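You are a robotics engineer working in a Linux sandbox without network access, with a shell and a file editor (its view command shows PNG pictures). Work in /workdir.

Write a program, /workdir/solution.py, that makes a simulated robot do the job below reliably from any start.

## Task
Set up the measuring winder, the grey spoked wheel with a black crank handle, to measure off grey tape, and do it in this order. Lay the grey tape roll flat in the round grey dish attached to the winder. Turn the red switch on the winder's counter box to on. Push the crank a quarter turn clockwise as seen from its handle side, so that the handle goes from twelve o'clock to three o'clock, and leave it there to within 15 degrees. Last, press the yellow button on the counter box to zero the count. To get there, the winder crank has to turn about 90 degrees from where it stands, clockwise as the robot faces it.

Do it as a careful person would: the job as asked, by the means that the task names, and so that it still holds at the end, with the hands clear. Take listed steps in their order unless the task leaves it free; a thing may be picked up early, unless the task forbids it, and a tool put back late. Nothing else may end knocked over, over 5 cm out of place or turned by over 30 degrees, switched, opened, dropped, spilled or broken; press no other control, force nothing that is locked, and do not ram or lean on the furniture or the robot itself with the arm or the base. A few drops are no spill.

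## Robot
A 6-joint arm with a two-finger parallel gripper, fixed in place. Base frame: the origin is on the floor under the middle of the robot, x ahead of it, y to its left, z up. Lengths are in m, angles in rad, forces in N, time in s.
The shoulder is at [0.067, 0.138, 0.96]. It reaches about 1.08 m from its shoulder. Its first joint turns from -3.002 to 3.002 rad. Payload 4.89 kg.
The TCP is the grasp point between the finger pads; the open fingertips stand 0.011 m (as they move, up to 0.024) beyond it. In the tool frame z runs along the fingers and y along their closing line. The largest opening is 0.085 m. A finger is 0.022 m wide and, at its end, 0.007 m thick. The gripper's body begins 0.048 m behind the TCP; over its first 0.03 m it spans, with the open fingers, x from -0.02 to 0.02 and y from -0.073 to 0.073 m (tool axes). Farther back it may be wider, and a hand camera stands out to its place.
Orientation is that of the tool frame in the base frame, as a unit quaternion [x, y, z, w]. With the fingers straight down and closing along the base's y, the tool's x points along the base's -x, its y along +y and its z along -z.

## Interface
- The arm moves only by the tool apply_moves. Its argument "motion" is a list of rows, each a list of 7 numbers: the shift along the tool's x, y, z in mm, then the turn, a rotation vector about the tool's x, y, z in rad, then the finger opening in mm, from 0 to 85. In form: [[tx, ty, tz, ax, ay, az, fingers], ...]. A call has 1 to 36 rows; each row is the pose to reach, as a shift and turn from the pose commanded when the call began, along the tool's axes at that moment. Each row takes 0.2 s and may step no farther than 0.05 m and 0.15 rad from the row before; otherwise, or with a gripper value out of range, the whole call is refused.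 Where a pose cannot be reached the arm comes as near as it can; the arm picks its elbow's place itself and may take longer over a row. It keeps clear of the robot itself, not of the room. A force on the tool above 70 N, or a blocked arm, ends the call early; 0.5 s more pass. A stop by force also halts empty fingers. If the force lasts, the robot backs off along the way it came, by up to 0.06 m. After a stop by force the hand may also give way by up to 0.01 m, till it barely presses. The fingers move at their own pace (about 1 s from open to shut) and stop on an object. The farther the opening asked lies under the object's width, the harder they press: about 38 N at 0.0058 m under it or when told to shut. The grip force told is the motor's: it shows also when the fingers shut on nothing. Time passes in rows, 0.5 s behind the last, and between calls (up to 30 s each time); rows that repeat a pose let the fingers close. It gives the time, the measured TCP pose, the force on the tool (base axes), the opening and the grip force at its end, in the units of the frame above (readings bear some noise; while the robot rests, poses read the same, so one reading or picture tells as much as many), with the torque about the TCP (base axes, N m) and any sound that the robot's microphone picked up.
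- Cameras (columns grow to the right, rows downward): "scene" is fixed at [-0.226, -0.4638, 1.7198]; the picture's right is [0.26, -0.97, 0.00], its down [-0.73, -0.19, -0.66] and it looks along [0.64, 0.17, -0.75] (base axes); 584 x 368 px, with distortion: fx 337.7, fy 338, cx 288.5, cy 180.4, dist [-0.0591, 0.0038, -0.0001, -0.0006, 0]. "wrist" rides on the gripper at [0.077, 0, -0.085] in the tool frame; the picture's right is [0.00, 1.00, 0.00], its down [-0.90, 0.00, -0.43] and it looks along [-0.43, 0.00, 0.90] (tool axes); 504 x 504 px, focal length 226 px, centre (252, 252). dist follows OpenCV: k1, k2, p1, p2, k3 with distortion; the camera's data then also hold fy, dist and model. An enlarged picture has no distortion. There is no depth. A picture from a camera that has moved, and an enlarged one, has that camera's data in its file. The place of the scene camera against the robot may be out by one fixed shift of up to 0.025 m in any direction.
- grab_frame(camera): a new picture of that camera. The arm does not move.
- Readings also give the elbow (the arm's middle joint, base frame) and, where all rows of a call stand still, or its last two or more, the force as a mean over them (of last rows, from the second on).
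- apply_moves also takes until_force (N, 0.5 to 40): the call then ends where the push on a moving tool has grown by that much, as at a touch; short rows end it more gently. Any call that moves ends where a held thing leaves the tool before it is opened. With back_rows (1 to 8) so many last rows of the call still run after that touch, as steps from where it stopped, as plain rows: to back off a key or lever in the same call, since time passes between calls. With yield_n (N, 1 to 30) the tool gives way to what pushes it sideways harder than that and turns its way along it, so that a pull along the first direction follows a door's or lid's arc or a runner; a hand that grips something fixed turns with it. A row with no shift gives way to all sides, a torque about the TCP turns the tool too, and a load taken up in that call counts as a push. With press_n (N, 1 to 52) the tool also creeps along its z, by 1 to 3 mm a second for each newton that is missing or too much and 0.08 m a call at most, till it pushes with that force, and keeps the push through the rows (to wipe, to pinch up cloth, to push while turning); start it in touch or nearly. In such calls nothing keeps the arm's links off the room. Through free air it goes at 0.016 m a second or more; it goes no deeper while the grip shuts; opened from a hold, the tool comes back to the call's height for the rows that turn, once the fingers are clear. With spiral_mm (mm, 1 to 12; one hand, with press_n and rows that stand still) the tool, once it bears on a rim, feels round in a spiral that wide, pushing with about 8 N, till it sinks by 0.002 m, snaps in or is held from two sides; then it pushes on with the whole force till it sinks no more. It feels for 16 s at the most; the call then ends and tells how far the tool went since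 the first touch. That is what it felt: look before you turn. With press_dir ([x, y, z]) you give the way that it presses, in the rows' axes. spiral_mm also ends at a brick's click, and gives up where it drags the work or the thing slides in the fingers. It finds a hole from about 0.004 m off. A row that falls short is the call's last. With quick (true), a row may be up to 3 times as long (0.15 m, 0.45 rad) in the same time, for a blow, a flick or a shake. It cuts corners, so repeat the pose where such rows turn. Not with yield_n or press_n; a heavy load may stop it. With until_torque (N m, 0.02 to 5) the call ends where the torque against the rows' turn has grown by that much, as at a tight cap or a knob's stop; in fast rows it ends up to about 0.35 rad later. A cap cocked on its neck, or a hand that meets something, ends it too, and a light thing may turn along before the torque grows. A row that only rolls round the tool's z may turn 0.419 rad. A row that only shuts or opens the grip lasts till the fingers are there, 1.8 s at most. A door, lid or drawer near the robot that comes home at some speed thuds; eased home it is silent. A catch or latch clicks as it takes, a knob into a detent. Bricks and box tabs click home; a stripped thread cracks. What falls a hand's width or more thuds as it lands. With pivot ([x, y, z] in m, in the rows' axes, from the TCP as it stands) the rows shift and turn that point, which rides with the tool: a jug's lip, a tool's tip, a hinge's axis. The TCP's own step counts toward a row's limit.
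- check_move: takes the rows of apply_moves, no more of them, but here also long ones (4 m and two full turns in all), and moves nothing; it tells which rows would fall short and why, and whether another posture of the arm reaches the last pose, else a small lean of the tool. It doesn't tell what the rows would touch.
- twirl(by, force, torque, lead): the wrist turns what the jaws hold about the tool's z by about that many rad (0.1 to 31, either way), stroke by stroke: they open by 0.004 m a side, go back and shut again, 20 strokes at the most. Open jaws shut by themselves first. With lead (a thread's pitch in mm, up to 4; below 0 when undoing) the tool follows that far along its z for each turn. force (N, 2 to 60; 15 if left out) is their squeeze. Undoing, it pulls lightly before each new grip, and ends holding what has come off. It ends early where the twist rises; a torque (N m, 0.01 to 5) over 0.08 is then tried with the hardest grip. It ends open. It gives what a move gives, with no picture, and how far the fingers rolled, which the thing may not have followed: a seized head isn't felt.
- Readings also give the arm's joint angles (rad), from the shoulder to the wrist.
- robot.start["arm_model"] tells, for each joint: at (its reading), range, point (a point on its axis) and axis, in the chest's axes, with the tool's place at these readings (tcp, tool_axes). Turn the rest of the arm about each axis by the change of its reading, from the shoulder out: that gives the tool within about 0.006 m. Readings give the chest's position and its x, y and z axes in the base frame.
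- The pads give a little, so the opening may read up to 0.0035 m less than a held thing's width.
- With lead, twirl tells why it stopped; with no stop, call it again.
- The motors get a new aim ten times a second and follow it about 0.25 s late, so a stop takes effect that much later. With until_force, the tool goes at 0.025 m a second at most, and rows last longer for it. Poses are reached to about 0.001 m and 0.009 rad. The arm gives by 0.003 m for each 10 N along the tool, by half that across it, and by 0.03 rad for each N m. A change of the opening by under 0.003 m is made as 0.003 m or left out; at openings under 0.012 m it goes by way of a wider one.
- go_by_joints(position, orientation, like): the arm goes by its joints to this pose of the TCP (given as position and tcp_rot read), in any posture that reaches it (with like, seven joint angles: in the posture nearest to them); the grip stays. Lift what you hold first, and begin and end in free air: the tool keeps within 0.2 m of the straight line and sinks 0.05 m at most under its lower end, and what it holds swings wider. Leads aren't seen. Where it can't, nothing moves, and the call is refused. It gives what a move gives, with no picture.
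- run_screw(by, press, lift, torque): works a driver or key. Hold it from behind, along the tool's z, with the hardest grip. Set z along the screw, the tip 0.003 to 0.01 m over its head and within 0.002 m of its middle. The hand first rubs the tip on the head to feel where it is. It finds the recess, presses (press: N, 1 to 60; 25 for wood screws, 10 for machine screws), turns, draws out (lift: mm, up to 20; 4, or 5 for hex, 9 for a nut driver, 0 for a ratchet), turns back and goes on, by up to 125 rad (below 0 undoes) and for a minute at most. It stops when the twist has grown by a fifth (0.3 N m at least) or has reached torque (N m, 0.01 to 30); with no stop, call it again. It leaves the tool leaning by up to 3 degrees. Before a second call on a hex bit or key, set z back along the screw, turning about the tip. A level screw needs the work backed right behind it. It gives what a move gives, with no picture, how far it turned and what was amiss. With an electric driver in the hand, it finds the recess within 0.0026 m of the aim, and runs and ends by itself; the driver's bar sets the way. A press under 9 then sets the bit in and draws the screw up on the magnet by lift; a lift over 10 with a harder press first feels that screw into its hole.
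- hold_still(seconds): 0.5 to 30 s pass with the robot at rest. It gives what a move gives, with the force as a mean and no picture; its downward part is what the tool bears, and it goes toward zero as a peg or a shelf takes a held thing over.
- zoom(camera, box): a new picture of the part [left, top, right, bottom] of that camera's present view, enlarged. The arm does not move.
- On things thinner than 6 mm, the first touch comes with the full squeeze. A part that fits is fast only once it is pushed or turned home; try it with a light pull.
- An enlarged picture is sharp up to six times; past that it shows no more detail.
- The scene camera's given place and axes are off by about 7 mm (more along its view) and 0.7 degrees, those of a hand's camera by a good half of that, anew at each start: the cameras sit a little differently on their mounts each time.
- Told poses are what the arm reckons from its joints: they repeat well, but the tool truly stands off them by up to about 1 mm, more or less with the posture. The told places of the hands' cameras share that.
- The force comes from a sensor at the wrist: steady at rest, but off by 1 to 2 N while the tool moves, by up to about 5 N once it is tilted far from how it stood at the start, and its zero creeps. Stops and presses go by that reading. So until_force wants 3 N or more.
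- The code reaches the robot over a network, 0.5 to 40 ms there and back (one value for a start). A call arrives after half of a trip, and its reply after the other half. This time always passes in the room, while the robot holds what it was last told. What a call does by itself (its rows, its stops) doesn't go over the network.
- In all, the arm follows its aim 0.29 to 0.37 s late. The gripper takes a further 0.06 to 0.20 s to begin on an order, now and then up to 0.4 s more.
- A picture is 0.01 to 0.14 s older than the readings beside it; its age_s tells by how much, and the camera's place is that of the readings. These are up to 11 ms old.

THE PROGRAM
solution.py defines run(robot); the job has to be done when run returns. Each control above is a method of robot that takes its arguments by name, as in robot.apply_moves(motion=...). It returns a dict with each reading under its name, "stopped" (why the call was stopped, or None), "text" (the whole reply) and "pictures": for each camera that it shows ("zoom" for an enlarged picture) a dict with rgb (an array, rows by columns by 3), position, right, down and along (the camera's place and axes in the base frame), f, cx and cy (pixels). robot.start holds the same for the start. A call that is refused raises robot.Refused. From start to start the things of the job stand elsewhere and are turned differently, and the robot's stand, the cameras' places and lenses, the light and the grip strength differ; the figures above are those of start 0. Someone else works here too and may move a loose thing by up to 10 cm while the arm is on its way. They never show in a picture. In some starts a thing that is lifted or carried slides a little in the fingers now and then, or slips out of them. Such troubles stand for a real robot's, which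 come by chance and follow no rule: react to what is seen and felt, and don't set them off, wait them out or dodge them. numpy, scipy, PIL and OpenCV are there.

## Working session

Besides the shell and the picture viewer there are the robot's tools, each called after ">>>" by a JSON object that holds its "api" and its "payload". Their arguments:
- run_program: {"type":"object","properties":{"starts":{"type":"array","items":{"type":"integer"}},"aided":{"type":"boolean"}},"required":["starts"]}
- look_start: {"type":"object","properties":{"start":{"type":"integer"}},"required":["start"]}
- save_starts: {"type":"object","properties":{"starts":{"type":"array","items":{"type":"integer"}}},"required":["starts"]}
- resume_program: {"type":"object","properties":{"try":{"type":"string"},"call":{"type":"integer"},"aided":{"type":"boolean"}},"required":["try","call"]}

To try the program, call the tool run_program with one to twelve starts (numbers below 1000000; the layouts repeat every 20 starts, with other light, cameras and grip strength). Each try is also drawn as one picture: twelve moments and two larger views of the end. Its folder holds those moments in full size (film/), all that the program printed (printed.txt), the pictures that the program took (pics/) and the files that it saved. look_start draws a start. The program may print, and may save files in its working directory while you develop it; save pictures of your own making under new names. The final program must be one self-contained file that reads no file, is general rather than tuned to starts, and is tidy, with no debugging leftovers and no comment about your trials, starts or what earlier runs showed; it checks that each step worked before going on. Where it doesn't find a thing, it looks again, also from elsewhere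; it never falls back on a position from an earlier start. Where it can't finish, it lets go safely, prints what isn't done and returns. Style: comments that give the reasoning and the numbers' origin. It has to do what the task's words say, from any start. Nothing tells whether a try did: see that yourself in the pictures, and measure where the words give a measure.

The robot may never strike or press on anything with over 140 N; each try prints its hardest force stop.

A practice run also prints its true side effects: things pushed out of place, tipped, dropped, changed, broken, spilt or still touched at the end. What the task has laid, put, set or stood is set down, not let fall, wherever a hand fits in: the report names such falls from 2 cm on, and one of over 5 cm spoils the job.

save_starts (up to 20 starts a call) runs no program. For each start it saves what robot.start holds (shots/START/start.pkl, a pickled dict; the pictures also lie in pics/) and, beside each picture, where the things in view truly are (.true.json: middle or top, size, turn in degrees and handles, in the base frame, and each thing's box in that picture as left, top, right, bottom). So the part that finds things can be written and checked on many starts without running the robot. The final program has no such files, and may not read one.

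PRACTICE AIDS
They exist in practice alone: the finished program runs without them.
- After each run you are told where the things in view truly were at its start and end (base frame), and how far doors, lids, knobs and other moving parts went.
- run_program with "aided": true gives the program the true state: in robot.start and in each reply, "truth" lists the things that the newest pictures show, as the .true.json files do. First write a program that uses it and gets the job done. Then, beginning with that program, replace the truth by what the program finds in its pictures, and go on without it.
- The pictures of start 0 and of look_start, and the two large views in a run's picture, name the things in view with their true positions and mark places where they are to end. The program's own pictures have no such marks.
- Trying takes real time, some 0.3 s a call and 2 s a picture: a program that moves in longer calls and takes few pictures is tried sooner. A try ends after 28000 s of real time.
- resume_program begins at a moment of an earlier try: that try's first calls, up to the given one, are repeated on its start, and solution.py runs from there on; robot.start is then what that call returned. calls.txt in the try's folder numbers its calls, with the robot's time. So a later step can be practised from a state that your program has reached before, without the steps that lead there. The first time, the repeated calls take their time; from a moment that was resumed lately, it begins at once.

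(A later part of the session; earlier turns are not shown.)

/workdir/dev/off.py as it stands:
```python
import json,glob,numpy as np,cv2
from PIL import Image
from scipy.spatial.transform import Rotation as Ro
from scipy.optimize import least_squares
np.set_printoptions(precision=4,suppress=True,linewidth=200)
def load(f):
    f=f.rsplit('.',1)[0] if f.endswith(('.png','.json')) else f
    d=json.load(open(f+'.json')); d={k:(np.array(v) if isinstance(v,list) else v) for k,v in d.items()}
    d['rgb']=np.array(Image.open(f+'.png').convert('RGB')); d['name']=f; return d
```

>>> {"api": "save_starts", "payload": {"starts": [20,21,22,23,24,25,26,27,28,29,30,31,32,33,34,35,36,37,38,39]}}

```text
shots/20: start.pkl, pics/000_scene.true.json, pics/000_wrist.true.json
shots/21: start.pkl, pics/000_scene.true.json, pics/000_wrist.true.json
shots/22: start.pkl, pics/000_scene.true.json, pics/000_wrist.true.json
shots/23: start.pkl, pics/000_scene.true.json, pics/000_wrist.true.json
shots/24: start.pkl, pics/000_scene.true.json, pics/000_wrist.true.json
shots/25: start.pkl, pics/000_scene.true.json, pics/000_wrist.true.json
shots/26: start.pkl, pics/000_scene.true.json, pics/000_wrist.true.json
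shots/27: start.pkl, pics/000_scene.true.json, pics/000_wrist.true.json
shots/28: start.pkl, pics/000_scene.true.json, pics/000_wrist.true.json
shots/29: start.pkl, pics/000_scene.true.json, pics/000_wrist.true.json
shots/30: start.pkl, pics/000_scene.true.json, pics/000_wrist.true.json
shots/31: start.pkl, pics/000_scene.true.json, pics/000_wrist.true.json
shots/32: start.pkl, pics/000_scene.true.json, pics/000_wrist.true.json
shots/33: start.pkl, pics/000_scene.true.json, pics/000_wrist.true.json
shots/34: start.pkl, pics/000_scene.true.json, pics/000_wrist.true.json
shots/35: start.pkl, pics/000_scene.true.json, pics/000_wrist.true.json
shots/36: start.pkl, pics/000_scene.true.json, pics/000_wrist.true.json
shots/37: start.pkl, pics/000_scene.true.json, pics/000_wrist.true.json
shots/38: start.pkl, pics/000_scene.true.json, pics/000_wrist.true.json
shots/39: start.pkl, pics/000_scene.true.json, pics/000_wrist.true.json
```

>>> {"api": "save_starts", "payload": {"starts": [40,41,42,43,44,45,46,47,48,49,50,51,52,53,54,55,56,57,58,59]}}

```text
shots/40: start.pkl, pics/000_scene.true.json, pics/000_wrist.true.json
shots/41: start.pkl, pics/000_scene.true.json, pics/000_wrist.true.json
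shots/42: start.pkl, pics/000_scene.true.json, pics/000_wrist.true.json
shots/43: start.pkl, pics/000_scene.true.json, pics/000_wrist.true.json
shots/44: start.pkl, pics/000_scene.true.json, pics/000_wrist.true.json
shots/45: start.pkl, pics/000_scene.true.json, pics/000_wrist.true.json
shots/46: start.pkl, pics/000_scene.true.json, pics/000_wrist.true.json
shots/47: start.pkl, pics/000_scene.true.json, pics/000_wrist.true.json
shots/48: start.pkl, pics/000_scene.true.json, pics/000_wrist.true.json
shots/49: start.pkl, pics/000_scene.true.json, pics/000_wrist.true.json
shots/50: start.pkl, pics/000_scene.true.json, pics/000_wrist.true.json
shots/51: start.pkl, pics/000_scene.true.json, pics/000_wrist.true.json
shots/52: start.pkl, pics/000_scene.true.json, pics/000_wrist.true.json
shots/53: start.pkl, pics/000_scene.true.json, pics/000_wrist.true.json
shots/54: start.pkl, pics/000_scene.true.json, pics/000_wrist.true.json
shots/55: start.pkl, pics/000_scene.true.json, pics/000_wrist.true.json
shots/56: start.pkl, pics/000_scene.true.json, pics/000_wrist.true.json
shots/57: start.pkl, pics/000_scene.true.json, pics/000_wrist.true.json
shots/58: start.pkl, pics/000_scene.true.json, pics/000_wrist.true.json
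shots/59: start.pkl, pics/000_scene.true.json, pics/000_wrist.true.json
```

>>> {"api": "save_starts", "payload": {"starts": [60,61,62,63,64,65,66,67,68,69,70,71,72,73,74,75,76,77,78,79]}}

```text
shots/60: start.pkl, pics/000_scene.true.json, pics/000_wrist.true.json
shots/61: start.pkl, pics/000_scene.true.json, pics/000_wrist.true.json
shots/62: start.pkl, pics/000_scene.true.json, pics/000_wrist.true.json
shots/63: start.pkl, pics/000_scene.true.json, pics/000_wrist.true.json
shots/64: start.pkl, pics/000_scene.true.json, pics/000_wrist.true.json
shots/65: start.pkl, pics/000_scene.true.json, pics/000_wrist.true.json
shots/66: start.pkl, pics/000_scene.true.json, pics/000_wrist.true.json
shots/67: start.pkl, pics/000_scene.true.json, pics/000_wrist.true.json
shots/68: start.pkl, pics/000_scene.true.json, pics/000_wrist.true.json
shots/69: start.pkl, pics/000_scene.true.json, pics/000_wrist.true.json
shots/70: start.pkl, pics/000_scene.true.json, pics/000_wrist.true.json
shots/71: start.pkl, pics/000_scene.true.json, pics/000_wrist.true.json
shots/72: start.pkl, pics/000_scene.true.json, pics/000_wrist.true.json
shots/73: start.pkl, pics/000_scene.true.json, pics/000_wrist.true.json
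shots/74: start.pkl, pics/000_scene.true.json, pics/000_wrist.true.json
shots/75: start.pkl, pics/000_scene.true.json, pics/000_wrist.true.json
shots/76: start.pkl, pics/000_scene.true.json, pics/000_wrist.true.json
shots/77: start.pkl, pics/000_scene.true.json, pics/000_wrist.true.json
shots/78: start.pkl, pics/000_scene.true.json, pics/000_wrist.true.json
shots/79: start.pkl, pics/000_scene.true.json, pics/000_wrist.true.json
```

```bash
cd /workdir; cat > dev/cols.py <<'EOF'
import pickle,json,numpy as np,cv2
np.set_printoptions(precision=2,suppress=True,linewidth=200)
D={'green':[],'red':[],'yel':[],'roll':[],'dish':[]}
def pr(p,P):
    d=np.asarray(P)-p['position']; z=d@p['along']; return np.stack([p['cx']+p['f']*(d@p['right'])/z,p['cy']+p['f']*(d@p['down'])/z],-1)
for s in range(80):
    p=pickle.load(open(f'shots/{s}/start.pkl','rb'))['pictures']['wrist']; c=p['rgb'].astype(float)+1
    T={t['name']:t for t in json.load(open(f'shots/{s}/pics/000_wrist.true.json'))['things']}
    r,g,b=c.transpose(2,0,1); m=(g>1.2*r)&(g>b)&(g>50); D['green'].append(np.median(c[m],0))
    for n,k,f in (('measuring winder power switch','red',lambda q:q[:,0]-q[:,1]),('zero button','yel',lambda q:q[:,0]+q[:,1]-2*q[:,2])):
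        if n in T and 'box' in T[n]:
            l,t,rr,bb=T[n]['box']; q=c[t:bb+1,l:rr+1].reshape(-1,3); q=q[np.argsort(-f(q))[:6]].mean(0)
            if q[0]>70: D[k].append(q)
    a=np.linspace(0,6.28,30)
    for n,k,key,rad,dz in (('tape roll','roll','centre',0.041,0.024),('pay-off dish','dish','top',0.05,0)):
        if n in T:
            uv=pr(p,np.array(T[n][key])+np.c_[rad*np.cos(a),rad*np.sin(a),dz+0*a]).astype(int)
            if uv.min()>10 and uv[:,0].max()<495 and uv[:,1].max()<280: D[k].append(np.median(c[uv[:,1],uv[:,0]],0))
for k,v in D.items():
    v=np.array(v); print(k,len(v),'rgb',np.percentile(v,[0,50,100],axis=0).round().tolist(),'r/g',np.percentile(v[:,0]/v[:,1],[0,5,50,95,100]),'b/g',np.percentile(v[:,2]/v[:,1],[0,5,50,95,100]))
EOF
python3 dev/cols.py
```

```text
green 80 rgb [[59.0, 100.0, 76.0], [84.0, 139.0, 110.0], [126.0, 212.0, 179.0]] r/g [0.55 0.57 0.6  0.65 0.65] b/g [0.72 0.74 0.8  0.85 0.87]
red 80 rgb [[114.0, 30.0, 22.0], [158.0, 43.0, 36.0], [238.0, 68.0, 61.0]] r/g [3.19 3.33 3.73 4.27 4.51] b/g [0.71 0.74 0.82 0.89 0.93]
yel 12 rgb [[135.0, 116.0, 26.0], [180.0, 147.0, 31.0], [211.0, 172.0, 49.0]] r/g [1.14 1.15 1.21 1.3  1.31] b/g [0.16 0.17 0.23 0.32 0.33]
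roll 42 rgb [[120.0, 123.0, 124.0], [170.0, 173.0, 173.0], [250.0, 256.0, 255.0]] r/g [0.76 0.93 0.99 1.04 1.07] b/g [0.86 0.93 1.   1.04 1.05]
dish 31 rgb [[121.0, 130.0, 127.0], [150.0, 156.0, 158.0], [216.0, 224.0, 224.0]] r/g [0.93 0.93 0.97 1.03 1.05] b/g [0.95 0.96 1.02 1.07 1.12]
```

```bash
cd /workdir; cat > dev/main.py <<'EOF'
"""Set up the measuring winder: roll into the dish, switch on, crank a quarter turn, zero the count.

Everything is found with the wrist camera. The dish, the red switch and the yellow button give the
winder's place; close looks at the counter box from several sides then refine that place together
with the error of the camera's mount. Each step is checked in a new picture before the next begins.

Winder frame: the origin is on the bench under the wheel's hub, x runs along the axle away from the
handle, y to the left as seen from the handle side, z up. A positive turn about x is clockwise from
the handle side. Lengths are in m, forces in N, angles in degrees.
"""
import cv2
import numpy as np
from scipy.optimize import least_squares
from scipy.spatial.transform import Rotation

X, Y, Z = np.eye(3)

# The winder's own dimensions in its frame, measured in pictures rectified onto each part.
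HUB = np.array([0.0, 0.0, 0.220])
CRANK_RADIUS = 0.070
HANDLE_RADIUS = 0.011
HANDLE_END_X, HANDLE_ROOT_X = -0.100, -0.032
DISH = np.array([0.060, -0.265, 0.005])             # middle of its floor
DISH_RADIUS, DISH_RIM_Z = 0.113, 0.018              # outside; the wall is 0.004 thick
SWITCH = np.array([-0.029, 0.205, 0.050])           # on its axis, where the blade meets the disc
BLADE_HEIGHT, BLADE_THICKNESS = 0.0185, 0.010
POINTER_RADIUS = 0.008                              # middle of the white stripe on the blade
SWITCH_OFF, SWITCH_ON = -35.0, 35.0                 # the stripe's angle from upright
BUTTON = np.array([-0.031, 0.310, 0.030])           # middle of its face
BUTTON_HEIGHT, BUTTON_TRAVEL = 0.008, 0.004
DISPLAY = np.array([-0.022, 0.280, 0.052])
DISPLAY_HALF = (0.032, 0.009)
PANEL = (SWITCH + BUTTON) / 2
ROLL_INNER, ROLL_OUTER, ROLL_HEIGHT = 0.033, 0.0495, 0.048

# The gripper, from the robot's description.
OPEN = 0.085
TIP_REACH = 0.024                                   # nearly shut fingertips stand this far beyond the TCP
TIP_CORNER = np.array([-0.011, 0.0, TIP_REACH])     # the tip's edge that leads when the tool slants down
ARM_GIVE = 0.00036                                  # m per N of push, measured against the button's stop

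# In front of this plane the whole hand clears the crank handle and the counter box.
AISLE_X = -0.20
TRIES = 4


class Setback(Exception):
    """A step did not go as planned; the message says what was seen or felt."""


def turn(axis, degrees):
    return Rotation.from_rotvec(np.radians(degrees) * np.asarray(axis)).as_matrix()


def slant(pitch, yaw=0.0, roll=0.0):
    """Tool axes with the fingers along x, dipped by pitch. Without roll the camera is on the lower
    or robot's side, which keeps the last joint in the middle of its range."""
    return turn(Z, yaw) @ turn(Y, 90.0 + pitch) @ turn(Z, roll)


def clock(angle):
    """Unit vector across the winder's x, turned clockwise from upright."""
    return turn(X, angle) @ Z


class Frame:
    """An upright frame placed in the base frame by x, y, z and yaw."""

    def __init__(self, pose):
        self.pose = np.array(pose, float)
        self.origin, self.axes = self.pose[:3], turn(Z, self.pose[3])

    def to_base(self, points):
        return np.asarray(points) @ self.axes.T + self.origin

    def from_base(self, points):
        return (np.asarray(points) - self.origin) @ self.axes


BASE = Frame([0, 0, 0, 0])


# ---------------------------------------------------------------------------------------- pictures

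class View:
    """A wrist picture seen from a frame, with the camera's told pose corrected by the mount error
    (a shift and a rotation vector in the camera's own axes)."""

    def __init__(self, picture, frame, mount):
        told = np.column_stack([picture["right"], picture["down"], picture["along"]])
        self.picture = picture
        self.eye = frame.from_base(picture["position"] + told @ mount[:3])
        self.axes = frame.axes.T @ told @ Rotation.from_rotvec(mount[3:]).as_matrix()
        self.f = picture["f"]
        self.centre = np.array([picture["cx"], picture["cy"]]) - 0.5     # as array indices

    @property
    def rgb(self):
        return self.picture["rgb"].astype(np.float32)

    def project(self, points):
        local = (np.asarray(points) - self.eye) @ self.axes
        return self.centre + self.f * local[..., :2] / np.maximum(local[..., 2:], 1e-4)

    def hit(self, pixels, axis, level):
        """Where the pixels' rays meet the plane on which coordinate `axis` equals `level`."""
        flat = (np.asarray(pixels) - self.centre) / self.f
        rays = np.concatenate([flat, np.ones_like(flat[..., :1])], axis=-1) @ self.axes.T
        return self.eye + rays * ((level - self.eye[axis]) / rays[..., axis])[..., None]

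    def rectify(self, middle, across, down, half, cell):
        """The picture laid onto a plane in true scale (black where unseen), and each cell's place."""
        u, v = (cell * np.arange(-round(h / cell), round(h / cell) + 1) for h in np.broadcast_to(half, 2))
        places = middle + u[None, :, None] * across + v[:, None, None] * down
        pixels = np.clip(self.project(places), -9, 9999).astype(np.float32)
        return cv2.remap(self.rgb, pixels, None, cv2.INTER_LINEAR), places


def colour_mask(rgb, name):
    """Colour classes by red/green and blue/green, which exposure leaves alone. The bounds leave room
    for a cast of 15 % about the bench (0.6, 0.8), grey (1, 1), switch (3.7, 0.8), button (1.2, 0.25)."""
    (r_low, r_high), (b_low, b_high), darkest = {
        "green": ((0.0, 0.76), (0.5, 1.0), 25),
        "grey": ((0.80, 1.20), (0.84, 1.25), 60),
        "red": ((2.1, 999), (0.5, 1.6), 50),
        "yellow": ((0.98, 1.45), (0.0, 0.50), 70),
    }[name]
    r, g, b = np.moveaxis(rgb + 1.0, -1, 0)
    return (r > r_low * g) & (r < r_high * g) & (b > b_low * g) & (b < b_high * g) & (np.maximum(r, g) > darkest)


def blobs(mask, least):
    """The pixels (column, row) of each connected patch of at least that area, largest first."""
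    _, labels, stats, _ = cv2.connectedComponentsWithStats(mask.astype(np.uint8))
    areas = stats[:, cv2.CC_STAT_AREA]
    return [np.argwhere(labels == i)[:, ::-1] for i in np.argsort(-areas) if i > 0 and areas[i] >= least]


def ring_mean(image, inner, outer, cell):
    """At each cell of a rectified image, the mean over the ring between two radii."""
    n = int(outer / cell)
    radius = cell * np.hypot(*np.mgrid[-n:n + 1, -n:n + 1])
    kernel = ((radius >= inner) & (radius <= outer)).astype(np.float32)
    return cv2.filter2D(image.astype(np.float32), -1, kernel / kernel.sum(), borderType=cv2.BORDER_CONSTANT)


def peak(score, places):
    """The best score and its place, averaged over the cells next to it that score nearly as well."""
    best = places[np.unravel_index(np.argmax(score), score.shape)]
    top = (score >= score.max() - 0.02) & (np.linalg.norm(places - best, axis=-1) < 0.01)
    return float(score.max()), places[top].mean(axis=0)


def find_dish(view):
    """The dish as a grey disc ringed by green bench, tried at all heights that a bench may have."""
    cell, found = 0.005, []
    for height in np.arange(0.62, 1.0, 0.025):
        rgb, places = view.rectify(view.hit(view.centre, 2, height), X, Y, 0.7, cell)
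        grey = ring_mean(colour_mask(rgb, "grey"), 0, DISH_RADIUS, cell)
        green = ring_mean(colour_mask(rgb, "green"), DISH_RADIUS + cell, DISH_RADIUS + 0.025, cell)
        found.append(peak(grey * green, places))
    score, place = max(found, key=lambda item: item[0])
    return place if score > 0.4 else None            # its bracket and the wheel may hide half the ring


def fit_winder(sightings, guess):
    """The winder's frame and the camera's mount error that explain the sightings best, and the worst
    misfit in standard errors. A sighting is (picture, point of the winder, pixel, standard error in m)."""
    def misfits(values):
        frame, mount, rows = Frame(values[:4]), values[4:], []
        for picture, point, pixel, error in sightings:
            view = View(picture, frame, mount)
            rows.append((view.project(point) - pixel) * np.linalg.norm(point - view.eye) / view.f / error)
        # The mount is described as off by some 4 mm and 0.4 degrees.
        return np.concatenate(rows + [mount[:3] / 0.004, mount[3:] / 0.007])

    fit = least_squares(misfits, np.r_[guess.pose, np.zeros(6)], x_scale=np.r_[1, 1, 1, 100, np.ones(6)])
    return Frame(fit.x[:4]), fit.x[4:], float(np.abs(fit.fun[:-6]).max())


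def find_winder(view):
    """A first frame from one distant picture: the dish, a red and a yellow spot have to stand to each
    other as they do on the winder. Gives None where no such three are seen."""
    dish = find_dish(view)
    if dish is None:
        return None
    dish_middle = np.array([DISH[0], DISH[1], DISH_RIM_Z / 2])
    switch_middle = SWITCH - X * BLADE_HEIGHT / 3
    span = switch_middle - dish_middle
    reds, yellows = ([b.mean(axis=0) for b in blobs(colour_mask(view.rgb, name), 3) if len(b) < 400]
                     for name in ("red", "yellow"))
    found = []
    for red in reds:
        seen = view.hit(red, 2, dish[2] + span[2]) - dish
        if abs(np.linalg.norm(seen) / np.linalg.norm(span) - 1) > 0.2:
            continue
        yaw = np.degrees(np.arctan2(seen[1], seen[0]) - np.arctan2(span[1], span[0]))
        guess = Frame([*(dish - turn(Z, yaw) @ dish_middle), yaw])
        for yellow in yellows:
            if np.linalg.norm(view.hit(yellow, 2, guess.origin[2] + BUTTON[2]) - guess.to_base(BUTTON)) < 0.1:
                frame, _, misfit = fit_winder([(view.picture, dish_middle, view.project(dish), 0.005),
                                               (view.picture, switch_middle, red, 0.005),
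                                               (view.picture, BUTTON, yellow, 0.005)], guess)
                found.append((misfit, frame))
    misfit, frame = min(found, key=lambda item: item[0], default=(np.inf, None))
    return frame if misfit < 2.5 else None


def find_spot(view, name, point, size):
    """The pixels of the patch of that colour and about that size which lies nearest to a point."""
    scale = view.f / np.linalg.norm(point - view.eye)
    area = (size * scale) ** 2
    patches = [b for b in blobs(colour_mask(view.rgb, name), 0.3 * area) if len(b) < 3 * area]
    offsets = [np.linalg.norm(b.mean(axis=0) - view.project(point)) / scale for b in patches]
    return patches[int(np.argmin(offsets))] if patches and min(offsets) < 0.04 else None


def find_pointer(view):
    """The white stripe on the red switch: its middle pixel and its angle from upright, or None."""
    knob = find_spot(view, "red", SWITCH - X * BLADE_HEIGHT / 2, 0.026)
    if knob is None:
        return None
    rgb = view.rgb
    outline = cv2.fillConvexPoly(np.zeros(rgb.shape[:2], np.uint8), cv2.convexHull(knob.astype(np.int32)), 1)
    # The stripe's blue is about as bright as the knob's red; the knob's own blue is a quarter of that.
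    stripes = blobs((outline > 0) & (rgb[..., 2] > 0.8 * np.median(rgb[knob[:, 1], knob[:, 0], 0])), 20)
    if not stripes:
        return None
    spread, axes = np.linalg.eigh(np.cov(view.hit(stripes[0], 0, SWITCH[0] - BLADE_HEIGHT)[:, 1:].T))
    if spread[1] < 4 * spread[0]:                    # it is over four times as long as wide
        return None
    left, up = axes[:, 1] * np.sign(axes[1, 1])
    return stripes[0].mean(axis=0), float(np.degrees(np.arctan2(-left, up)))


def read_display(view):
    """Whether the counter's display is lit, and whether it shows 0.00."""
    cell = 0.0002
    rgb, _ = view.rectify(DISPLAY, -Y, -Z, DISPLAY_HALF, cell)
    red = cv2.GaussianBlur(rgb[..., 0], (0, 0), 1)
    dark, bright = np.percentile(red, [10, 95])
    if bright - dark < 80:
        return False, False
    # Of all digits only a nought encloses a hole that is more than half as tall as itself.
    ink = red > dark + 0.7 * (bright - dark)
    glyphs = blobs(ink, 200)
    height = max((np.ptp(b[:, 1]) for b in glyphs), default=np.inf)
    holes = [b for b in blobs(~ink, 50)[1:] if 0.5 * height < np.ptp(b[:, 1]) < height]
    return True, len(holes) >= 3


def find_handle(view):
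    """The crank's angle from twelve o'clock, from the black handle's two ends, or None."""
    cell, shade = 0.001, 0
    for x, weight in ((HANDLE_ROOT_X, 0.3), (HANDLE_END_X, 0.7)):
        rgb, places = view.rectify(HUB + x * X, Y, Z, CRANK_RADIUS + 0.04, cell)
        light = rgb.mean(axis=2)
        shade = shade - weight * np.log(np.where(light > 0, light, 128) + 5)
    score = (ring_mean(shade, 0, HANDLE_RADIUS, cell)
             - ring_mean(shade, HANDLE_RADIUS + cell, HANDLE_RADIUS + 0.005, cell))
    on_circle = np.abs(np.linalg.norm((places - HUB)[..., 1:], axis=-1) - CRANK_RADIUS) < 0.008
    contrast, place = peak(np.where(on_circle, score, -9), places)
    if contrast < 0.4:                               # log ratio; black against the wheel gives about 1
        return None
    return float(np.degrees(np.arctan2(-place[1], place[2] - HUB[2])))


def match_roll(view, middle, reach, cell, margin):
    """Score (0 to 1) and place of the best flat-lying roll whose top is level with `middle`.

    Its top is an evenly grey ring; `margin` inside and outside of that ring the colour differs, be
    it bench, shaded wall or cream core. So it is found in the grey dish as well as on the bench."""
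    border = int(np.ceil((ROLL_OUTER + margin) / cell))
    rgb, places = view.rectify(middle, X, Y, reach + border * cell, cell)
    tone = np.log(cv2.GaussianBlur(rgb, (0, 0), 0.7) + 10)
    size = len(tone) - 2 * border

    def ring(radius):
        for angle in np.linspace(0, 2 * np.pi, 24, endpoint=False):
            row, column = (border + int(round(radius / cell * t)) for t in (np.sin(angle), np.cos(angle)))
            yield tone[row:row + size, column:column + size]

    def unlike(radius, step):
        return sum(np.minimum(np.abs(t - top).max(axis=2) / step, 1) ** 2 for t in ring(radius)) / 24

    top = np.median(list(ring((ROLL_INNER + ROLL_OUTER) / 2)), axis=0)
    even = 1 - (unlike(ROLL_INNER + margin, 0.2) + unlike(ROLL_OUTER - margin, 0.2)) / 2
    edged = (unlike(ROLL_INNER - margin, 0.12) + unlike(ROLL_OUTER + margin, 0.12)) / 2
    return peak(even * edged * colour_mask(np.exp(top) - 10, "grey"), places[border:-border, border:-border])


def find_roll(view, near, reach):
    """The middle of the roll's underside within `reach` of a point, or None. It may lie on the bench,
    in the dish or on something flat such as a reel (0.016 thick)."""
    score, place = match_roll(view, np.array([near[0], near[1], ROLL_HEIGHT + 0.004]), reach, 0.003, 0.005)
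    if score < 0.5:
        return None
    pixel = view.project(place)
    fits = [match_roll(view, view.hit(pixel, 2, ROLL_HEIGHT + lift), 0.008, 0.001, 0.002)
            for lift in np.arange(0, 0.021, 0.004)]
    return max(fits, key=lambda item: item[0])[1] - ROLL_HEIGHT * Z


# ------------------------------------------------------------------------------------------ motion

class Arm:
    """Moves the tool and takes pictures, with all poses given in `frame`."""

    def __init__(self, robot):
        self.robot, self.frame, self.mount = robot, BASE, np.zeros(6)
        self.reading, self.opening = robot.start, OPEN
        self.rebase()
        # The camera's pose on the tool, to aim it.
        first = self.view(robot.start["pictures"]["wrist"])
        self.camera_at, self.camera_axes = (first.eye - self.position) @ self.axes, self.axes.T @ first.axes

    @property
    def position(self):
        return self.frame.from_base(self.reading["position"])

    @property
    def axes(self):
        return self.frame.axes.T @ Rotation.from_quat(self.reading["tcp_rot"]).as_matrix()

    @property
    def width(self):
        return self.reading["width"]

    def rebase(self):
        """Take the measured pose as the commanded one. That is true in free air and after a stop;
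        under load the arm gives way, and the command is carried along instead."""
        self.aim = np.array(self.reading["position"]), Rotation.from_quat(self.reading["tcp_rot"]).as_matrix()

    def follow(self, poses, **options):
        """Go through the poses, one a row. Gives the reason if the robot stopped early."""
        poses = [(self.frame.to_base(position), self.frame.axes @ axes) for position, axes in poses]
        for first in range(0, len(poses), 36):
            part, (start, start_axes) = poses[first:first + 36], self.aim
            rows = [[*(1000 * (position - start) @ start_axes).tolist(),
                     *Rotation.from_matrix(start_axes.T @ axes).as_rotvec().tolist(), 1000 * self.opening]
                    for position, axes in part]
            self.reading, self.aim = self.robot.apply_moves(motion=rows, **options), part[-1]
            if self.reading["stopped"]:
                self.rebase()
                return self.reading["stopped"]
        return None

    def line(self, position, axes=None, step=0.035):
        """Rows from the commanded pose straight to another, within the row limits of 0.05 m, 0.15 rad."""
        start, start_axes = self.frame.from_base(self.aim[0]), self.frame.axes.T @ self.aim[1]
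        shift = np.asarray(position) - start
        twist = np.zeros(3) if axes is None else Rotation.from_matrix(start_axes.T @ axes).as_rotvec()
        count = int(max(np.linalg.norm(shift) / step, np.linalg.norm(twist) / 0.12)) + 1
        return [(start + shift * t, start_axes @ Rotation.from_rotvec(twist * t).as_matrix())
                for t in np.arange(1, count + 1) / count]

    def move(self, position, axes=None, step=0.035):
        """A move through free air, which has to arrive."""
        stopped = self.follow(self.line(position, axes, step))
        self.rebase()
        if stopped or np.linalg.norm(self.position - position) > 0.01:
            raise Setback(f"the hand did not arrive ({stopped or 'out of reach'})")

    def settle(self, position, axes):
        """Move, then take out the 1 to 2 mm that a long move gathers from the rounded tool axes."""
        self.move(position, axes)
        self.move(position, axes)

    def feel(self, position, force, step):
        """Go straight towards a position till the push has grown by `force`; true if it did."""
        return self.follow(self.line(position, step=step), until_force=force) is not None

    def grip(self, opening):
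        self.opening = opening
        self.follow([(self.frame.from_base(self.aim[0]), self.frame.axes.T @ self.aim[1])])

    def point_camera(self, target, distance, axes, raised=12.0):
        """Put the target `raised` degrees above the picture's middle, clear of the fingers."""
        sight = axes @ self.camera_axes @ turn(X, raised) @ Z
        self.move(target - distance * sight - axes @ (self.camera_at + self.camera_axes @ self.mount[:3]), axes)

    def view(self, picture):
        return View(picture, self.frame, self.mount)

    def look(self):
        self.reading = self.robot.hold_still(seconds=0.5)         # pictures are older than their poses
        return self.view(self.robot.grab_frame(camera="wrist")["pictures"]["wrist"])

    def look_closely(self):
        """An enlarged picture round the spot where point_camera puts its target by default."""
        self.reading = self.robot.hold_still(seconds=0.5)
        return self.view(self.robot.zoom(camera="wrist", box=[147, 99, 357, 309])["pictures"]["zoom"])

    def withdraw(self):
        """Leave the winder: first back along the fingers, then level out into the aisle."""
        if self.position[0] > AISLE_X:
            self.move(self.position - 0.04 * self.axes[:, 2], step=0.02)
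            self.move([min(self.position[0], AISLE_X), *self.position[1:]])

    def travel(self, y, axes):
        """Go along the aisle, high enough for the wrist to pass over all that stands on the bench."""
        self.opening = OPEN
        self.move([min(self.position[0], AISLE_X), self.position[1], 0.30], None)
        self.move([AISLE_X, y, 0.30], axes)


# ------------------------------------------------------------------------------------------- steps

def first_bearing(scene):
    """The fixed camera is aimed at the work, so the search begins where its axis comes down to the
    height of an ordinary bench."""
    spot = scene["position"] + scene["along"] * (0.8 - scene["position"][2]) / scene["along"][2]
    return float(np.clip(np.degrees(np.arctan2(spot[1], spot[0])), -70, 70))


def survey(arm):
    """Look over the bench from above, bearing by bearing, till the winder is seen."""
    height = 1.34                                    # 0.2 over the wheel on an ordinary bench
    start = first_bearing(arm.robot.start["pictures"]["scene"])
    arm.frame = BASE
    arm.move([*arm.position[:2], max(height, arm.position[2])])
    for offset, pitch in ((0, 75), (-25, 75), (25, 75), (0, 90), (-50, 75), (50, 75), (-80, 80), (80, 80)):
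        # Swing round the robot in short chords, and never towards the mast at its back.
        bearing = np.clip(start + offset, -100, 100)
        now = np.degrees(np.arctan2(arm.position[1], arm.position[0]))
        for between in np.linspace(now, bearing, int(abs(bearing - now) / 45) + 2)[1:]:
            arm.move(turn(Z, between) @ [0.5, 0, height], slant(pitch, between))
        frame = find_winder(arm.look())
        if frame is not None:
            return frame
    raise Setback("the winder was not seen")


def measure_winder(arm):
    """Find the winder, then fix its frame and the camera's mount to about a millimetre. A mount error
    turns with the hand and the panel does not, so looks at different tool angles tell them apart."""
    arm.frame = survey(arm)
    arm.move([AISLE_X, PANEL[1], arm.position[2]], slant(70))
    arm.move([AISLE_X, PANEL[1], 0.30])
    sightings, misfit = [], np.inf
    for distance, pitch, yaw, roll in ((0.26, 65, 0, 0), (0.19, 72, 0, 0), (0.19, 58, 0, 40), (0.19, 58, -22, 0),
                                       (0.19, 45, 0, 0), (0.19, 58, 22, 0), (0.19, 58, 0, -40)):
        arm.point_camera(PANEL, distance, slant(pitch, yaw, roll))
        view = arm.look_closely()
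        pointer, button = find_pointer(view), find_spot(view, "yellow", BUTTON, 0.016)
        if pointer is None or button is None:
            if not sightings and distance < 0.2 and pitch < 70:
                break                                # do not go nearer to what is not confirmed
            continue
        pixel, angle = pointer
        angle = SWITCH_OFF if abs(angle - SWITCH_OFF) < 10 else angle       # its stop is the surer figure
        pair = [(view.picture, SWITCH - BLADE_HEIGHT * X + POINTER_RADIUS * clock(angle), pixel, 0.0003),
                (view.picture, BUTTON + BUTTON_HEIGHT / 2 * X, button.mean(axis=0), 0.0003)]
        frame, mount, misfit = fit_winder(sightings + pair, arm.frame)
        if misfit < 4:
            sightings, arm.frame, arm.mount = sightings + pair, frame, mount
    arm.withdraw()
    if len(sightings) < 10:
        raise Setback("the switch and the button were not seen well enough")


def search_roll(arm):
    """Look for the roll in front of the dish, then to both sides and farther back."""
    for y, pitch in ((DISH[1], 95), (DISH[1] - 0.2, 90), (0.0, 95), (DISH[1], 70), (0.25, 90)):
        arm.travel(y, slant(pitch))
        view = arm.look()
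        place = find_roll(view, view.hit(view.centre, 2, 0.0), 0.45)
        if place is not None:
            return place
    raise Setback("the tape roll was not seen")


def wall_hold(place):
    """The TCP that has the roll's wall between the pads. The roll is wider than the jaws, and on its
    near wall the hand stays on the robot's side of it, away from the wheel and the bench's machines.
    The tips go 0.027 down the wall, which leaves them above a reel or the dish's rim beside it."""
    return place + [-(ROLL_INNER + ROLL_OUTER) / 2, 0.0, ROLL_HEIGHT - 0.027 + TIP_REACH]


def holds_roll(arm):
    return arm.opening == 0 and 0.010 < arm.width < 0.026         # the wall is 0.017 thick


def pick_roll(arm):
    """Grip the roll by its wall. Someone may move it meanwhile, so it is followed down to the last
    centimetres, and the hand only goes on where two looks in a row agree."""
    place = search_roll(arm)
    # The camera juts out 0.1 to one side: let that be the side with the more room.
    axes = slant(90, 90 if place[1] > DISH[1] - 0.1 else -90)
    arm.move([min(wall_hold(place)[0], AISLE_X), place[1], 0.30], axes)
    heights = [0.11, 0.05]                           # at 0.05 the tips are still 0.02 over the roll
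    for _ in range(8):
        arm.move([*wall_hold(place)[:2], max(arm.position[2] - 0.15, wall_hold(place)[2] + heights[0])], axes)
        arm.move(wall_hold(place) + heights[0] * Z, axes)
        seen = find_roll(arm.look(), place, 0.15)
        if seen is None:
            raise Setback("the tape roll is no longer where it was seen")
        if np.linalg.norm((seen - place)[:2]) < 0.012:
            heights.pop(0)
        place = seen
        if not heights:
            break
    else:
        raise Setback("the tape roll's place did not settle")
    arm.grip(0.050)                                  # 0.016 of play on either side of the wall
    arm.move(wall_hold(place) + 0.04 * Z, axes)
    if arm.feel(wall_hold(place), force=6, step=0.004):
        raise Setback("the fingers met something on their way round the roll's wall")
    arm.grip(0.0)
    if not holds_roll(arm):
        raise Setback(f"the fingers shut to {arm.width:.3f} m, which is not the roll's wall")
    return place


def set_down(arm):
    """Lower what is held till it bears, open, and lift the fingers out of it."""
    if holds_roll(arm):
        arm.feel([*arm.position[:2], DISH[2] + TIP_REACH + 0.002], force=5, step=0.002)
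    arm.grip(max(arm.opening, 0.050))
    arm.move([*arm.position[:2], max(arm.position[2], 0.16)], step=0.02)


def lay_roll(arm):
    try:
        place = pick_roll(arm)
        # Carry it low, with its underside 0.02 over the dish's rim, and come at the dish from the
        # front so as to pass the wheel. From before the wheel, first draw back into the aisle.
        level = DISH_RIM_Z + 0.02
        x = min(place[0], AISLE_X + ROLL_OUTER) if place[1] > DISH[1] + 0.08 else place[0]
        for corner in (place[:2], (x, place[1]), (x, DISH[1]), DISH[:2]):
            arm.move(wall_hold(np.array([*corner, level])), step=0.015)
            if not holds_roll(arm):
                raise Setback("the tape roll slipped out of the fingers")
    finally:
        set_down(arm)
    arm.grip(OPEN)
    place = find_roll(arm.look(), DISH, 0.12)
    # Within this distance of the middle it cannot be resting on the rim.
    if place is None or np.linalg.norm((place - DISH)[:2]) > DISH_RADIUS - ROLL_OUTER - 0.015:
        raise Setback("the tape roll is not seen lying flat in the dish")


def read_panel(arm):
    """The switch's angle, whether the display is lit, and whether it shows zero."""
    arm.opening = OPEN
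    for pitch, yaw in ((48, 0), (58, -15), (58, 15)):
        arm.point_camera(PANEL, 0.19, slant(pitch, yaw))
        view = arm.look_closely()
        pointer = find_pointer(view)
        if pointer is not None:
            return (pointer[1], *read_display(view))
    raise Setback("the switch's pointer was not seen")


def switch_pose(angle, back=0.0):
    """The tool on the switch's blade. The switch is only 0.05 over the bench, so the tool slants down
    by 50 degrees within the blade's plane, with the pads' leading corner 0.003 off the disc."""
    axes = turn(X, angle) @ slant(50)
    return SWITCH - 0.003 * X - axes @ (TIP_CORNER + back * Z), axes


def switch_on(arm):
    arm.travel(PANEL[1], slant(60))
    angle, lit, _ = read_panel(arm)
    # Aim a little past the stop to take up the give of arm and pads; more if that was not enough.
    for beyond in (1.5, 4.0, 7.0):
        if lit and angle > SWITCH_ON - 7:
            return
        angle = SWITCH_OFF if abs(angle - SWITCH_OFF) < 7 else angle
        arm.opening = BLADE_THICKNESS + 0.020
        arm.settle(*switch_pose(angle, back=0.04))
        try:
            if arm.feel(switch_pose(angle)[0], force=7, step=0.004):
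                raise Setback("the fingers met something on their way round the switch")
            arm.grip(0.0)
            if abs(arm.width - BLADE_THICKNESS) > 0.005:
                raise Setback(f"the fingers shut to {arm.width:.3f} m, which is not the switch's blade")
            end = SWITCH_ON + beyond
            arm.follow([switch_pose(a) for a in np.linspace(angle, end, int((end - angle) / 2.5) + 2)[1:]])
        finally:
            arm.grip(BLADE_THICKNESS + 0.020)
            arm.rebase()
            arm.move(arm.position - 0.04 * arm.axes[:, 2], step=0.01)
        angle, lit, _ = read_panel(arm)
    if not (lit and angle > SWITCH_ON - 7):
        raise Setback(f"the switch stands at {angle:.0f} degrees and the display is {'lit' if lit else 'dark'}")


def read_crank(arm, expected):
    """The crank's angle. Seen end on, the handle is a black disc before the pale wheel, so the camera
    goes onto the handle's line, and again if the handle turns out to be elsewhere."""
    arm.opening = OPEN
    for distance in (0.18, 0.22, 0.20, 0.18):
        arm.point_camera(HUB + HANDLE_END_X * X + CRANK_RADIUS * clock(expected), distance, slant(25), raised=0)
        angle = find_handle(arm.look())
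        if angle is not None:
            if abs(angle - expected) < 8:
                return angle
            expected = angle
    raise Setback("the crank's handle was not seen")


def crank_pose(angle, x=-0.085):
    """The tool along the axle with a finger before and behind the handle on its circle. At the default
    depth the pads lie along the handle's outer half and the palm stays 0.03 off its end."""
    return HUB + x * X + CRANK_RADIUS * clock(angle), turn(X, angle) @ slant(0)


def push_crank(arm, start, goal):
    """One finger pushes the handle round; the other goes ahead of it and would catch an overrun."""
    way = np.sign(goal - start)
    arm.opening = 2 * HANDLE_RADIUS + 0.012
    # The wrist is near a joint's limit when level and drawn back, so it levels out only close in.
    position, axes = crank_pose(start, x=-0.145)
    arm.move(position, turn(Y, 10) @ axes)
    arm.settle(*crank_pose(start, x=-0.130))
    aim = start
    try:
        if arm.feel(crank_pose(start)[0], force=7, step=0.004):
            raise Setback("the fingers met something on their way round the crank's handle")
        for _ in range(8):
            # The handle trails the measured TCP by the play between the pads. The arm gives under
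            # the crank's brake, so what is still missing is added to the command till it is there.
            offset = arm.position - HUB
            play = np.degrees((arm.width / 2 - HANDLE_RADIUS) / CRANK_RADIUS)
            missing = goal - (np.degrees(np.arctan2(-offset[1], offset[2])) - way * play)
            if way * missing < 1.0:
                break
            angles = np.linspace(aim, aim + missing, int(abs(missing) / 3) + 2)[1:]
            aim += missing
            if way * (aim - goal) > 25 or arm.follow([crank_pose(a) for a in angles]):
                raise Setback("the crank resists more than a hand crank should")
    finally:
        # Ease off till the finger is free before opening, then draw straight off the handle.
        offset = arm.position - HUB
        rest = np.degrees(np.arctan2(-offset[1], offset[2])) - way * 3 * (aim != start)
        arm.follow(arm.line(*crank_pose(rest, x=offset[0]), step=0.004))
        arm.grip(0.070)
        position, axes = crank_pose(rest, x=-0.145)
        arm.move(position, turn(Y, 10) @ axes, step=0.01)


def turn_crank(arm):
    goal = 90.0
    arm.travel(0.0, slant(40))
    angle = read_crank(arm, 0.0)
    for _ in range(3):
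        if abs(angle - goal) < 6:                    # well inside the 15 degrees allowed
            return
        push_crank(arm, angle, goal)
        angle = read_crank(arm, goal)
    if abs(angle - goal) > 12:
        raise Setback(f"the crank stands {angle:.0f} degrees from twelve o'clock")


def zero_count(arm):
    """Press along the button's axis with the shut fingertips. The tool slants down so that hand and
    camera clear the bench. The push is raised only if the display does not show zero afterwards."""
    axes = slant(50)
    touch = BUTTON - axes @ TIP_CORNER
    arm.travel(PANEL[1], slant(60))
    for force in (10, 24, 40):
        arm.grip(0.0)
        arm.settle(touch - 0.03 * X + 0.02 * Z, axes)
        arm.settle(touch - 0.008 * X, axes)
        arm.feel(touch + (BUTTON_TRAVEL + ARM_GIVE * force + 0.004) * X, force, step=0.001)
        arm.follow(arm.line(touch - 0.03 * X, step=0.01))
        arm.rebase()
        arm.move(touch - 0.05 * X + 0.06 * Z)
        _, lit, zero = read_panel(arm)
        if lit and zero:
            return
    raise Setback("the display does not show zero")


def attempt(arm, step):
    """Run a step, afresh after a setback, and leave the winder. True if it worked."""
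    for _ in range(TRIES):
        try:
            step(arm)
            done = True
        except (Setback, arm.robot.Refused) as setback:
            print(f"Setback: {setback}.")
            done = False
        try:
            arm.rebase()
            if arm.frame is not BASE:
                arm.withdraw()
        except (Setback, arm.robot.Refused) as setback:
            print(f"Setback while withdrawing: {setback}.")
        if done:
            return True
    return False


def run(robot):
    arm = Arm(robot)
    steps = [(measure_winder, "find the winder"), (lay_roll, "lay the tape roll in the dish"),
             (switch_on, "turn the switch on"), (turn_crank, "push the crank a quarter turn"),
             (zero_count, "zero the count")]
    # The order is part of the job, so nothing is done after a step that failed.
    while steps and attempt(arm, steps[0][0]):
        steps.pop(0)
    print("Not done: " + ", ".join(name for _, name in steps) + "." if steps else "The winder is set up.")
EOF
cat > dev/t_off.py <<'EOF'
import sys,pickle,json,time; sys.path.insert(0,'dev')
from off import *
import main as M
def truth(s):
    T={}
    for c in ('scene','wrist'):
        for t in json.load(open(f'shots/{s}/pics/000_{c}.true.json'))['things']: T[t['name']]=t
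    cr=T['winder crank']; a=cr['axis']; return T,M.Frame([*cr['pivot'][:2],0.8,np.degrees(np.arctan2(a[1],a[0]))])
if __name__=='__main__':
  for s in range(0,40):
    p=pickle.load(open(f'shots/{s}/start.pkl','rb'))['pictures']['wrist']; T,F=truth(s)
    t=time.time(); v=M.View(p,M.BASE,np.zeros(6)); f=M.find_winder(v); t1=time.time()
    v=M.View(p,F,np.zeros(6)); sc,pl=M.match_roll(v,np.array([-0.2,-0.26,0.052]),0.45,0.003,0.005); r=M.find_roll(v,[-0.2,-0.26],0.45)
    tr=F.from_base(T['tape roll']['centre'])-[0,0,0.024]
    print(s,None if f is None else (f.pose-F.pose).round(3),'roll',round(sc,2),None if r is None else (r-tr).round(3),v.project(tr).round(),round(t1-t,1),round(time.time()-t1,1))
EOF
python3 dev/t_off.py
```

```text
0 None roll 0.65 [0.259 0.341 0.016] [-85.   0.] 0.4 1.0
1 None roll 0.98 [-0.008 -0.002  0.   ] [208. 227.] 0.3 1.0
2 [-0.003  0.004  0.004 -0.381] roll 0.99 [-0.01   0.002  0.004] [190. 179.] 0.3 1.0
3 [ 0.003  0.005 -0.009  0.521] roll 0.98 [-0.007  0.007  0.   ] [103. 170.] 0.3 1.0
4 [ 0.008 -0.004 -0.     0.127] roll 0.99 [ 0.002 -0.004  0.   ] [163. 135.] 0.3 1.0
5 None roll 0.98 [-0.005 -0.002  0.004] [87. 79.] 0.3 1.0
6 None roll 0.95 [-0.013  0.005  0.   ] [121. 221.] 0.3 1.1
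7 None roll 0.99 [0.    0.002 0.   ] [189. 210.] 0.3 1.1
8 [ 0.003 -0.003  0.007 -0.7  ] roll 0.54 [0.089 0.403 0.   ] [25. 65.] 0.3 1.0
9 [ 0.012  0.    -0.002 -0.096] roll 0.99 [0.003 0.012 0.   ] [122.  90.] 0.3 1.0
10 [ 0.005  0.     0.007 -0.344] roll 0.98 [-0.003  0.003  0.008] [181. 129.] 0.3 1.0
11 None roll 0.99 [-0.007 -0.     0.008] [ 71. 111.] 0.3 1.0
12 [ 0.005 -0.003  0.001  0.142] roll 0.82 [0.003 0.002 0.   ] [132.  36.] 0.3 1.0
13 None roll 0.61 [0.06  0.425 0.   ] [-27. 126.] 0.3 1.0
14 None roll 0.68 [0.234 0.247 0.   ] [ 23. 127.] 0.3 1.0
15 [ 0.003 -0.009 -0.002 -0.343] roll 0.98 [0.004 0.    0.004] [193.  57.] 0.3 1.1
16 None roll 0.66 [0.279 0.329 0.   ] [-30. -34.] 0.3 1.0
17 [ 0.002  0.002 -0.002 -0.663] roll 0.97 [-0.003  0.007  0.004] [181. 105.] 0.3 1.1
18 [ 0.006 -0.007  0.001 -0.227] roll 0.99 [0.005 0.001 0.004] [204. 137.] 0.3 1.0
19 None roll 0.99 [-0.003 -0.003  0.008] [111.  78.] 0.3 1.1
20 [-0.003 -0.007  0.001  0.182] roll 0.98 [-0.002 -0.004  0.012] [202. 119.] 0.3 1.1
21 None roll 0.71 [0.24 0.16 0.  ] [ 23. 150.] 0.4 1.1
22 None roll 0.68 [0.127 0.219 0.012] [ 13. 111.] 0.4 1.1
23 None roll 0.99 [-0.001  0.003  0.   ] [123. 197.] 0.4 1.2
24 [-0.003  0.     0.002 -0.62 ] roll 0.99 [-0.009  0.004  0.008] [123. 161.] 0.4 1.1
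25 None roll 0.65 [0.239 0.426 0.   ] [-173.  -92.] 0.3 1.0
26 None roll 0.67 [0.131 0.452 0.004] [-128.  100.] 0.3 1.0
27 None roll 0.62 [0.173 0.377 0.012] [-70.  17.] 0.3 1.1
28 None roll 0.65 [0.103 0.425 0.   ] [-97.  33.] 0.4 1.1
29 None roll 0.54 [0.307 0.347 0.   ] [ 19. -74.] 0.3 1.1
30 None roll 0.99 [-0.002 -0.     0.004] [195. 198.] 0.4 1.1
31 None roll 0.98 [ 0.001 -0.001  0.004] [131. 127.] 0.3 1.0
32 None roll 0.99 [0.001 0.002 0.004] [199. 153.] 0.3 1.2
33 None roll 0.94 [-0.006  0.002  0.   ] [127. 256.] 0.3 1.1
34 None roll 0.98 [ 0.002 -0.     0.   ] [249. 192.] 0.4 1.1
35 None roll 0.99 [-0.003  0.001  0.004] [289. 173.] 0.4 1.1
36 [ 0.005  0.007  0.005 -0.307] roll 0.99 [-0.005  0.004  0.004] [242. 201.] 0.3 1.1
37 None roll 0.97 [-0.001 -0.008  0.   ] [309. 172.] 0.3 1.1
38 None roll 0.56 [0.249 0.299 0.02 ] [79.  6.] 0.3 1.0
39 None roll 0.63 [0.357 0.259 0.02 ] [-18.   5.] 0.3 1.0
```

```bash
cd /workdir; cat > dev/debug.py <<'EOF'


# ======== development logging ========
import json as _json
_LOG=[]
def _log(*a): _LOG.append(' '.join(str(x) for x in a))
class _Spy:
    def __init__(s,r): s._r=r; s.start=r.start; s.Refused=r.Refused; s.J=[]; s.n=0; s.fmax=0
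    def __getattr__(s,name):
        f=getattr(s._r,name)
        def g(**k):
            r=f(**k); s.n+=1
            if 'joint angles' in r:
                s.J.append(r['joint angles']); A=_ARM[0]; s.fmax=max(s.fmax,np.linalg.norm(r['force']))
                ex={k:v for k,v in r.items() if k not in ('text','t','position','tcp_rot','force','moment','width','grip_force','joint angles','elbow',"joints allow a turn about the tool's z of",'chest position','chest axes','truth','pictures','mean force') and v}
                _log(s.n,name[:5],r['t'],(1000*A.frame.from_base(r['position'])).round(1),'F',(A.frame.axes.T@r['force']).round(1),'M',(A.frame.axes.T@r['moment']).round(2),'w',r['width'],r['grip_force'],ex or '')
            return r
        return g
_ARM=[None]
_init=Arm.__init__
def _i(self,r): _ARM[0]=self; _init(self,r)
Arm.__init__=_i
def _wrap(name,fmt):
    f=globals()[name]
    def g(*a,**k):
        r=f(*a,**k); _log('  >>',name,fmt(r)); return r
    globals()[name]=g
_wrap('find_roll',lambda r:None if r is None else (r.round(4),_ARM[0].frame.to_base(r).round(4)))
_wrap('find_handle',lambda r:r); _wrap('read_display',lambda r:r); _wrap('find_pointer',lambda r:r and round(r[1],1))
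_wrap('find_winder',lambda r:r and r.pose.round(4)); _wrap('fit_winder',lambda r:(r[0].pose.round(4),r[1].round(4),round(r[2],2)))
_mr=match_roll
def match_roll(*a,**k):
    r=_mr(*a,**k)
    if a[3]>0.002: _log('  >> roll score',round(r[0],2))
    return r
_run=run
def run(robot):
    np.set_printoptions(suppress=True,linewidth=200)
    s=_Spy(robot)
    try: _run(s)
    finally:
        J=np.array(s.J); A=_ARM[0]
        _log('joints',J.min(0).round(2),J.max(0).round(2))
        print('frame',A.frame.pose.round(4),'mount',(1000*A.mount).round(1),'fmax',round(s.fmax,1))
        open('log.txt','w').write('\n'.join(_LOG)+'\n'); _json.dump({'pose':A.frame.pose.tolist(),'mount':A.mount.tolist()},open('fit.json','w'))
EOF
sed -i 's/if score < 0.5:/if score < 0.7:/' dev/main.py; cat dev/main.py dev/debug.py > solution.py
```

```text
(no output)
```

>>> {"api": "run_program", "payload": {"starts": [14,4]}}

```text
start 14: the program ran to its end; ended at 190 s after 132 calls; force stops 0; side effects: none; picture: runs/010_start14/film.png
truly, at the start (base frame, m): tape roll middle [0.263, -0.434, 0.824], turned 47.0 degrees; pay-off dish top [0.435, -0.64, 0.805], turned -135.0 degrees; measuring winder power switch middle [0.701, -0.242, 0.85], turned to 0.0 degrees (shut 0.0, open 70.0); winder crank middle [0.584, -0.414, 1.024], turned to 0.0 degrees (shut 0.0, open 360.0); zero button middle [0.781, -0.173, 0.83], slid to -0.0 (shut 0.0, open 0.004)
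truly, at the end (base frame, m): tape roll middle [0.432, -0.636, 0.829], turned 46.0 degrees; measuring winder power switch middle [0.701, -0.242, 0.85], turned to 70.0 degrees (shut 0.0, open 70.0); winder crank middle [0.581, -0.417, 1.02], turned to 89.9 degrees (shut 0.0, open 360.0); zero button middle [0.781, -0.173, 0.83], slid to -0.0 (shut 0.0, open 0.004); wiping cloth middle [0.531, -0.039, 0.801], its own corners [[0.527, 0.066, 0.801], [0.433, -0.061, 0.801], [0.533, -0.141, 0.801], [0.627, -0.014, 0.801]], 100% lying open; parts box middle [0.849, 0.0, 0.83], turned -135.0 degrees; tape reel middle [0.322, -0.272, 0.808], turned -135.0 degrees; tape roll middle [1.033, -0.191, 0.824], turned -135.0 degrees
truly, parts that move: measuring winder power switch turns from 0 (shut) to 70 (open) degrees: 0 at the start, 0 to 70 on the way, 70 at the end; winder crank turns from 0 (shut) to 360 (open) degrees: 0 at the start, 0 to 89.9 on the way, 89.9 at the end; zero button slides from 0 (shut) to 4 (open) mm: -0 at the start, -0 to 3.7 on the way, -0 at the end
Setback: the hand did not arrive (stopped in row 1: the held thing left the tool; the commanded pose is now the measured one).
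The winder is set up.
frame [  0.5786  -0.4089   0.7996 -45.3122] mount [-0.1  1.6  5.7  2.6  5.8  2.8] fmax 12.6

start 4: the program ran to its end; ended at 161 s after 111 calls; force stops 0; side effects: none; picture: runs/010_start4/film.png
truly, at the start (base frame, m): tape roll middle [0.412, -0.425, 0.824], turned 28.0 degrees; pay-off dish top [0.81, -0.245, 0.805], turned -90.0 degrees; measuring winder power switch middle [0.717, 0.225, 0.85], turned to 0.0 degrees (shut 0.0, open 70.0); winder crank middle [0.756, 0.02, 1.024], turned to 0.0 degrees (shut 0.0, open 360.0); zero button middle [0.724, 0.33, 0.83], slid to -0.0 (shut 0.0, open 0.004); tape reel middle [0.47, -0.143, 0.808], turned -90.0 degrees
truly, at the end (base frame, m): tape roll middle [0.808, -0.245, 0.829], turned 23.0 degrees; measuring winder power switch middle [0.717, 0.225, 0.85], turned to 70.0 degrees (shut 0.0, open 70.0); winder crank middle [0.756, 0.016, 1.02], turned to 90.0 degrees (shut 0.0, open 360.0); zero button middle [0.724, 0.33, 0.83], slid to -0.0 (shut 0.0, open 0.004); wiping cloth middle [0.453, 0.248, 0.801], its own corners [[0.377, 0.319, 0.801], [0.399, 0.163, 0.801], [0.526, 0.177, 0.801], [0.503, 0.334, 0.801]], 100% lying open; parts box middle [0.48, 0.5, 0.83], turned -90.0 degrees; parts box middle [0.65, 0.5, 0.83], turned -90.0 degrees; tape roll middle [0.915, 0.496, 0.824], turned -90.0 degrees
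truly, parts that move: measuring winder power switch turns from 0 (shut) to 70 (open) degrees: 0 at the start, 0 to 70 on the way, 70 at the end; winder crank turns from 0 (shut) to 360 (open) degrees: 0 at the start, 0 to 90 on the way, 90 at the end; zero button slides from 0 (shut) to 4 (open) mm: -0 at the start, -0 to 3.3 on the way, -0 at the end; laser marker door turns from 0 (shut) to 110 (open) degrees: 0 at the start, 0 to 0 on the way, 0 at the end
The winder is set up.
frame [ 0.7496  0.0196  0.7999 -0.0909] mount [ 3.3  0.6 -0.6  5.2  0.4  2.1] fmax 24.7
```

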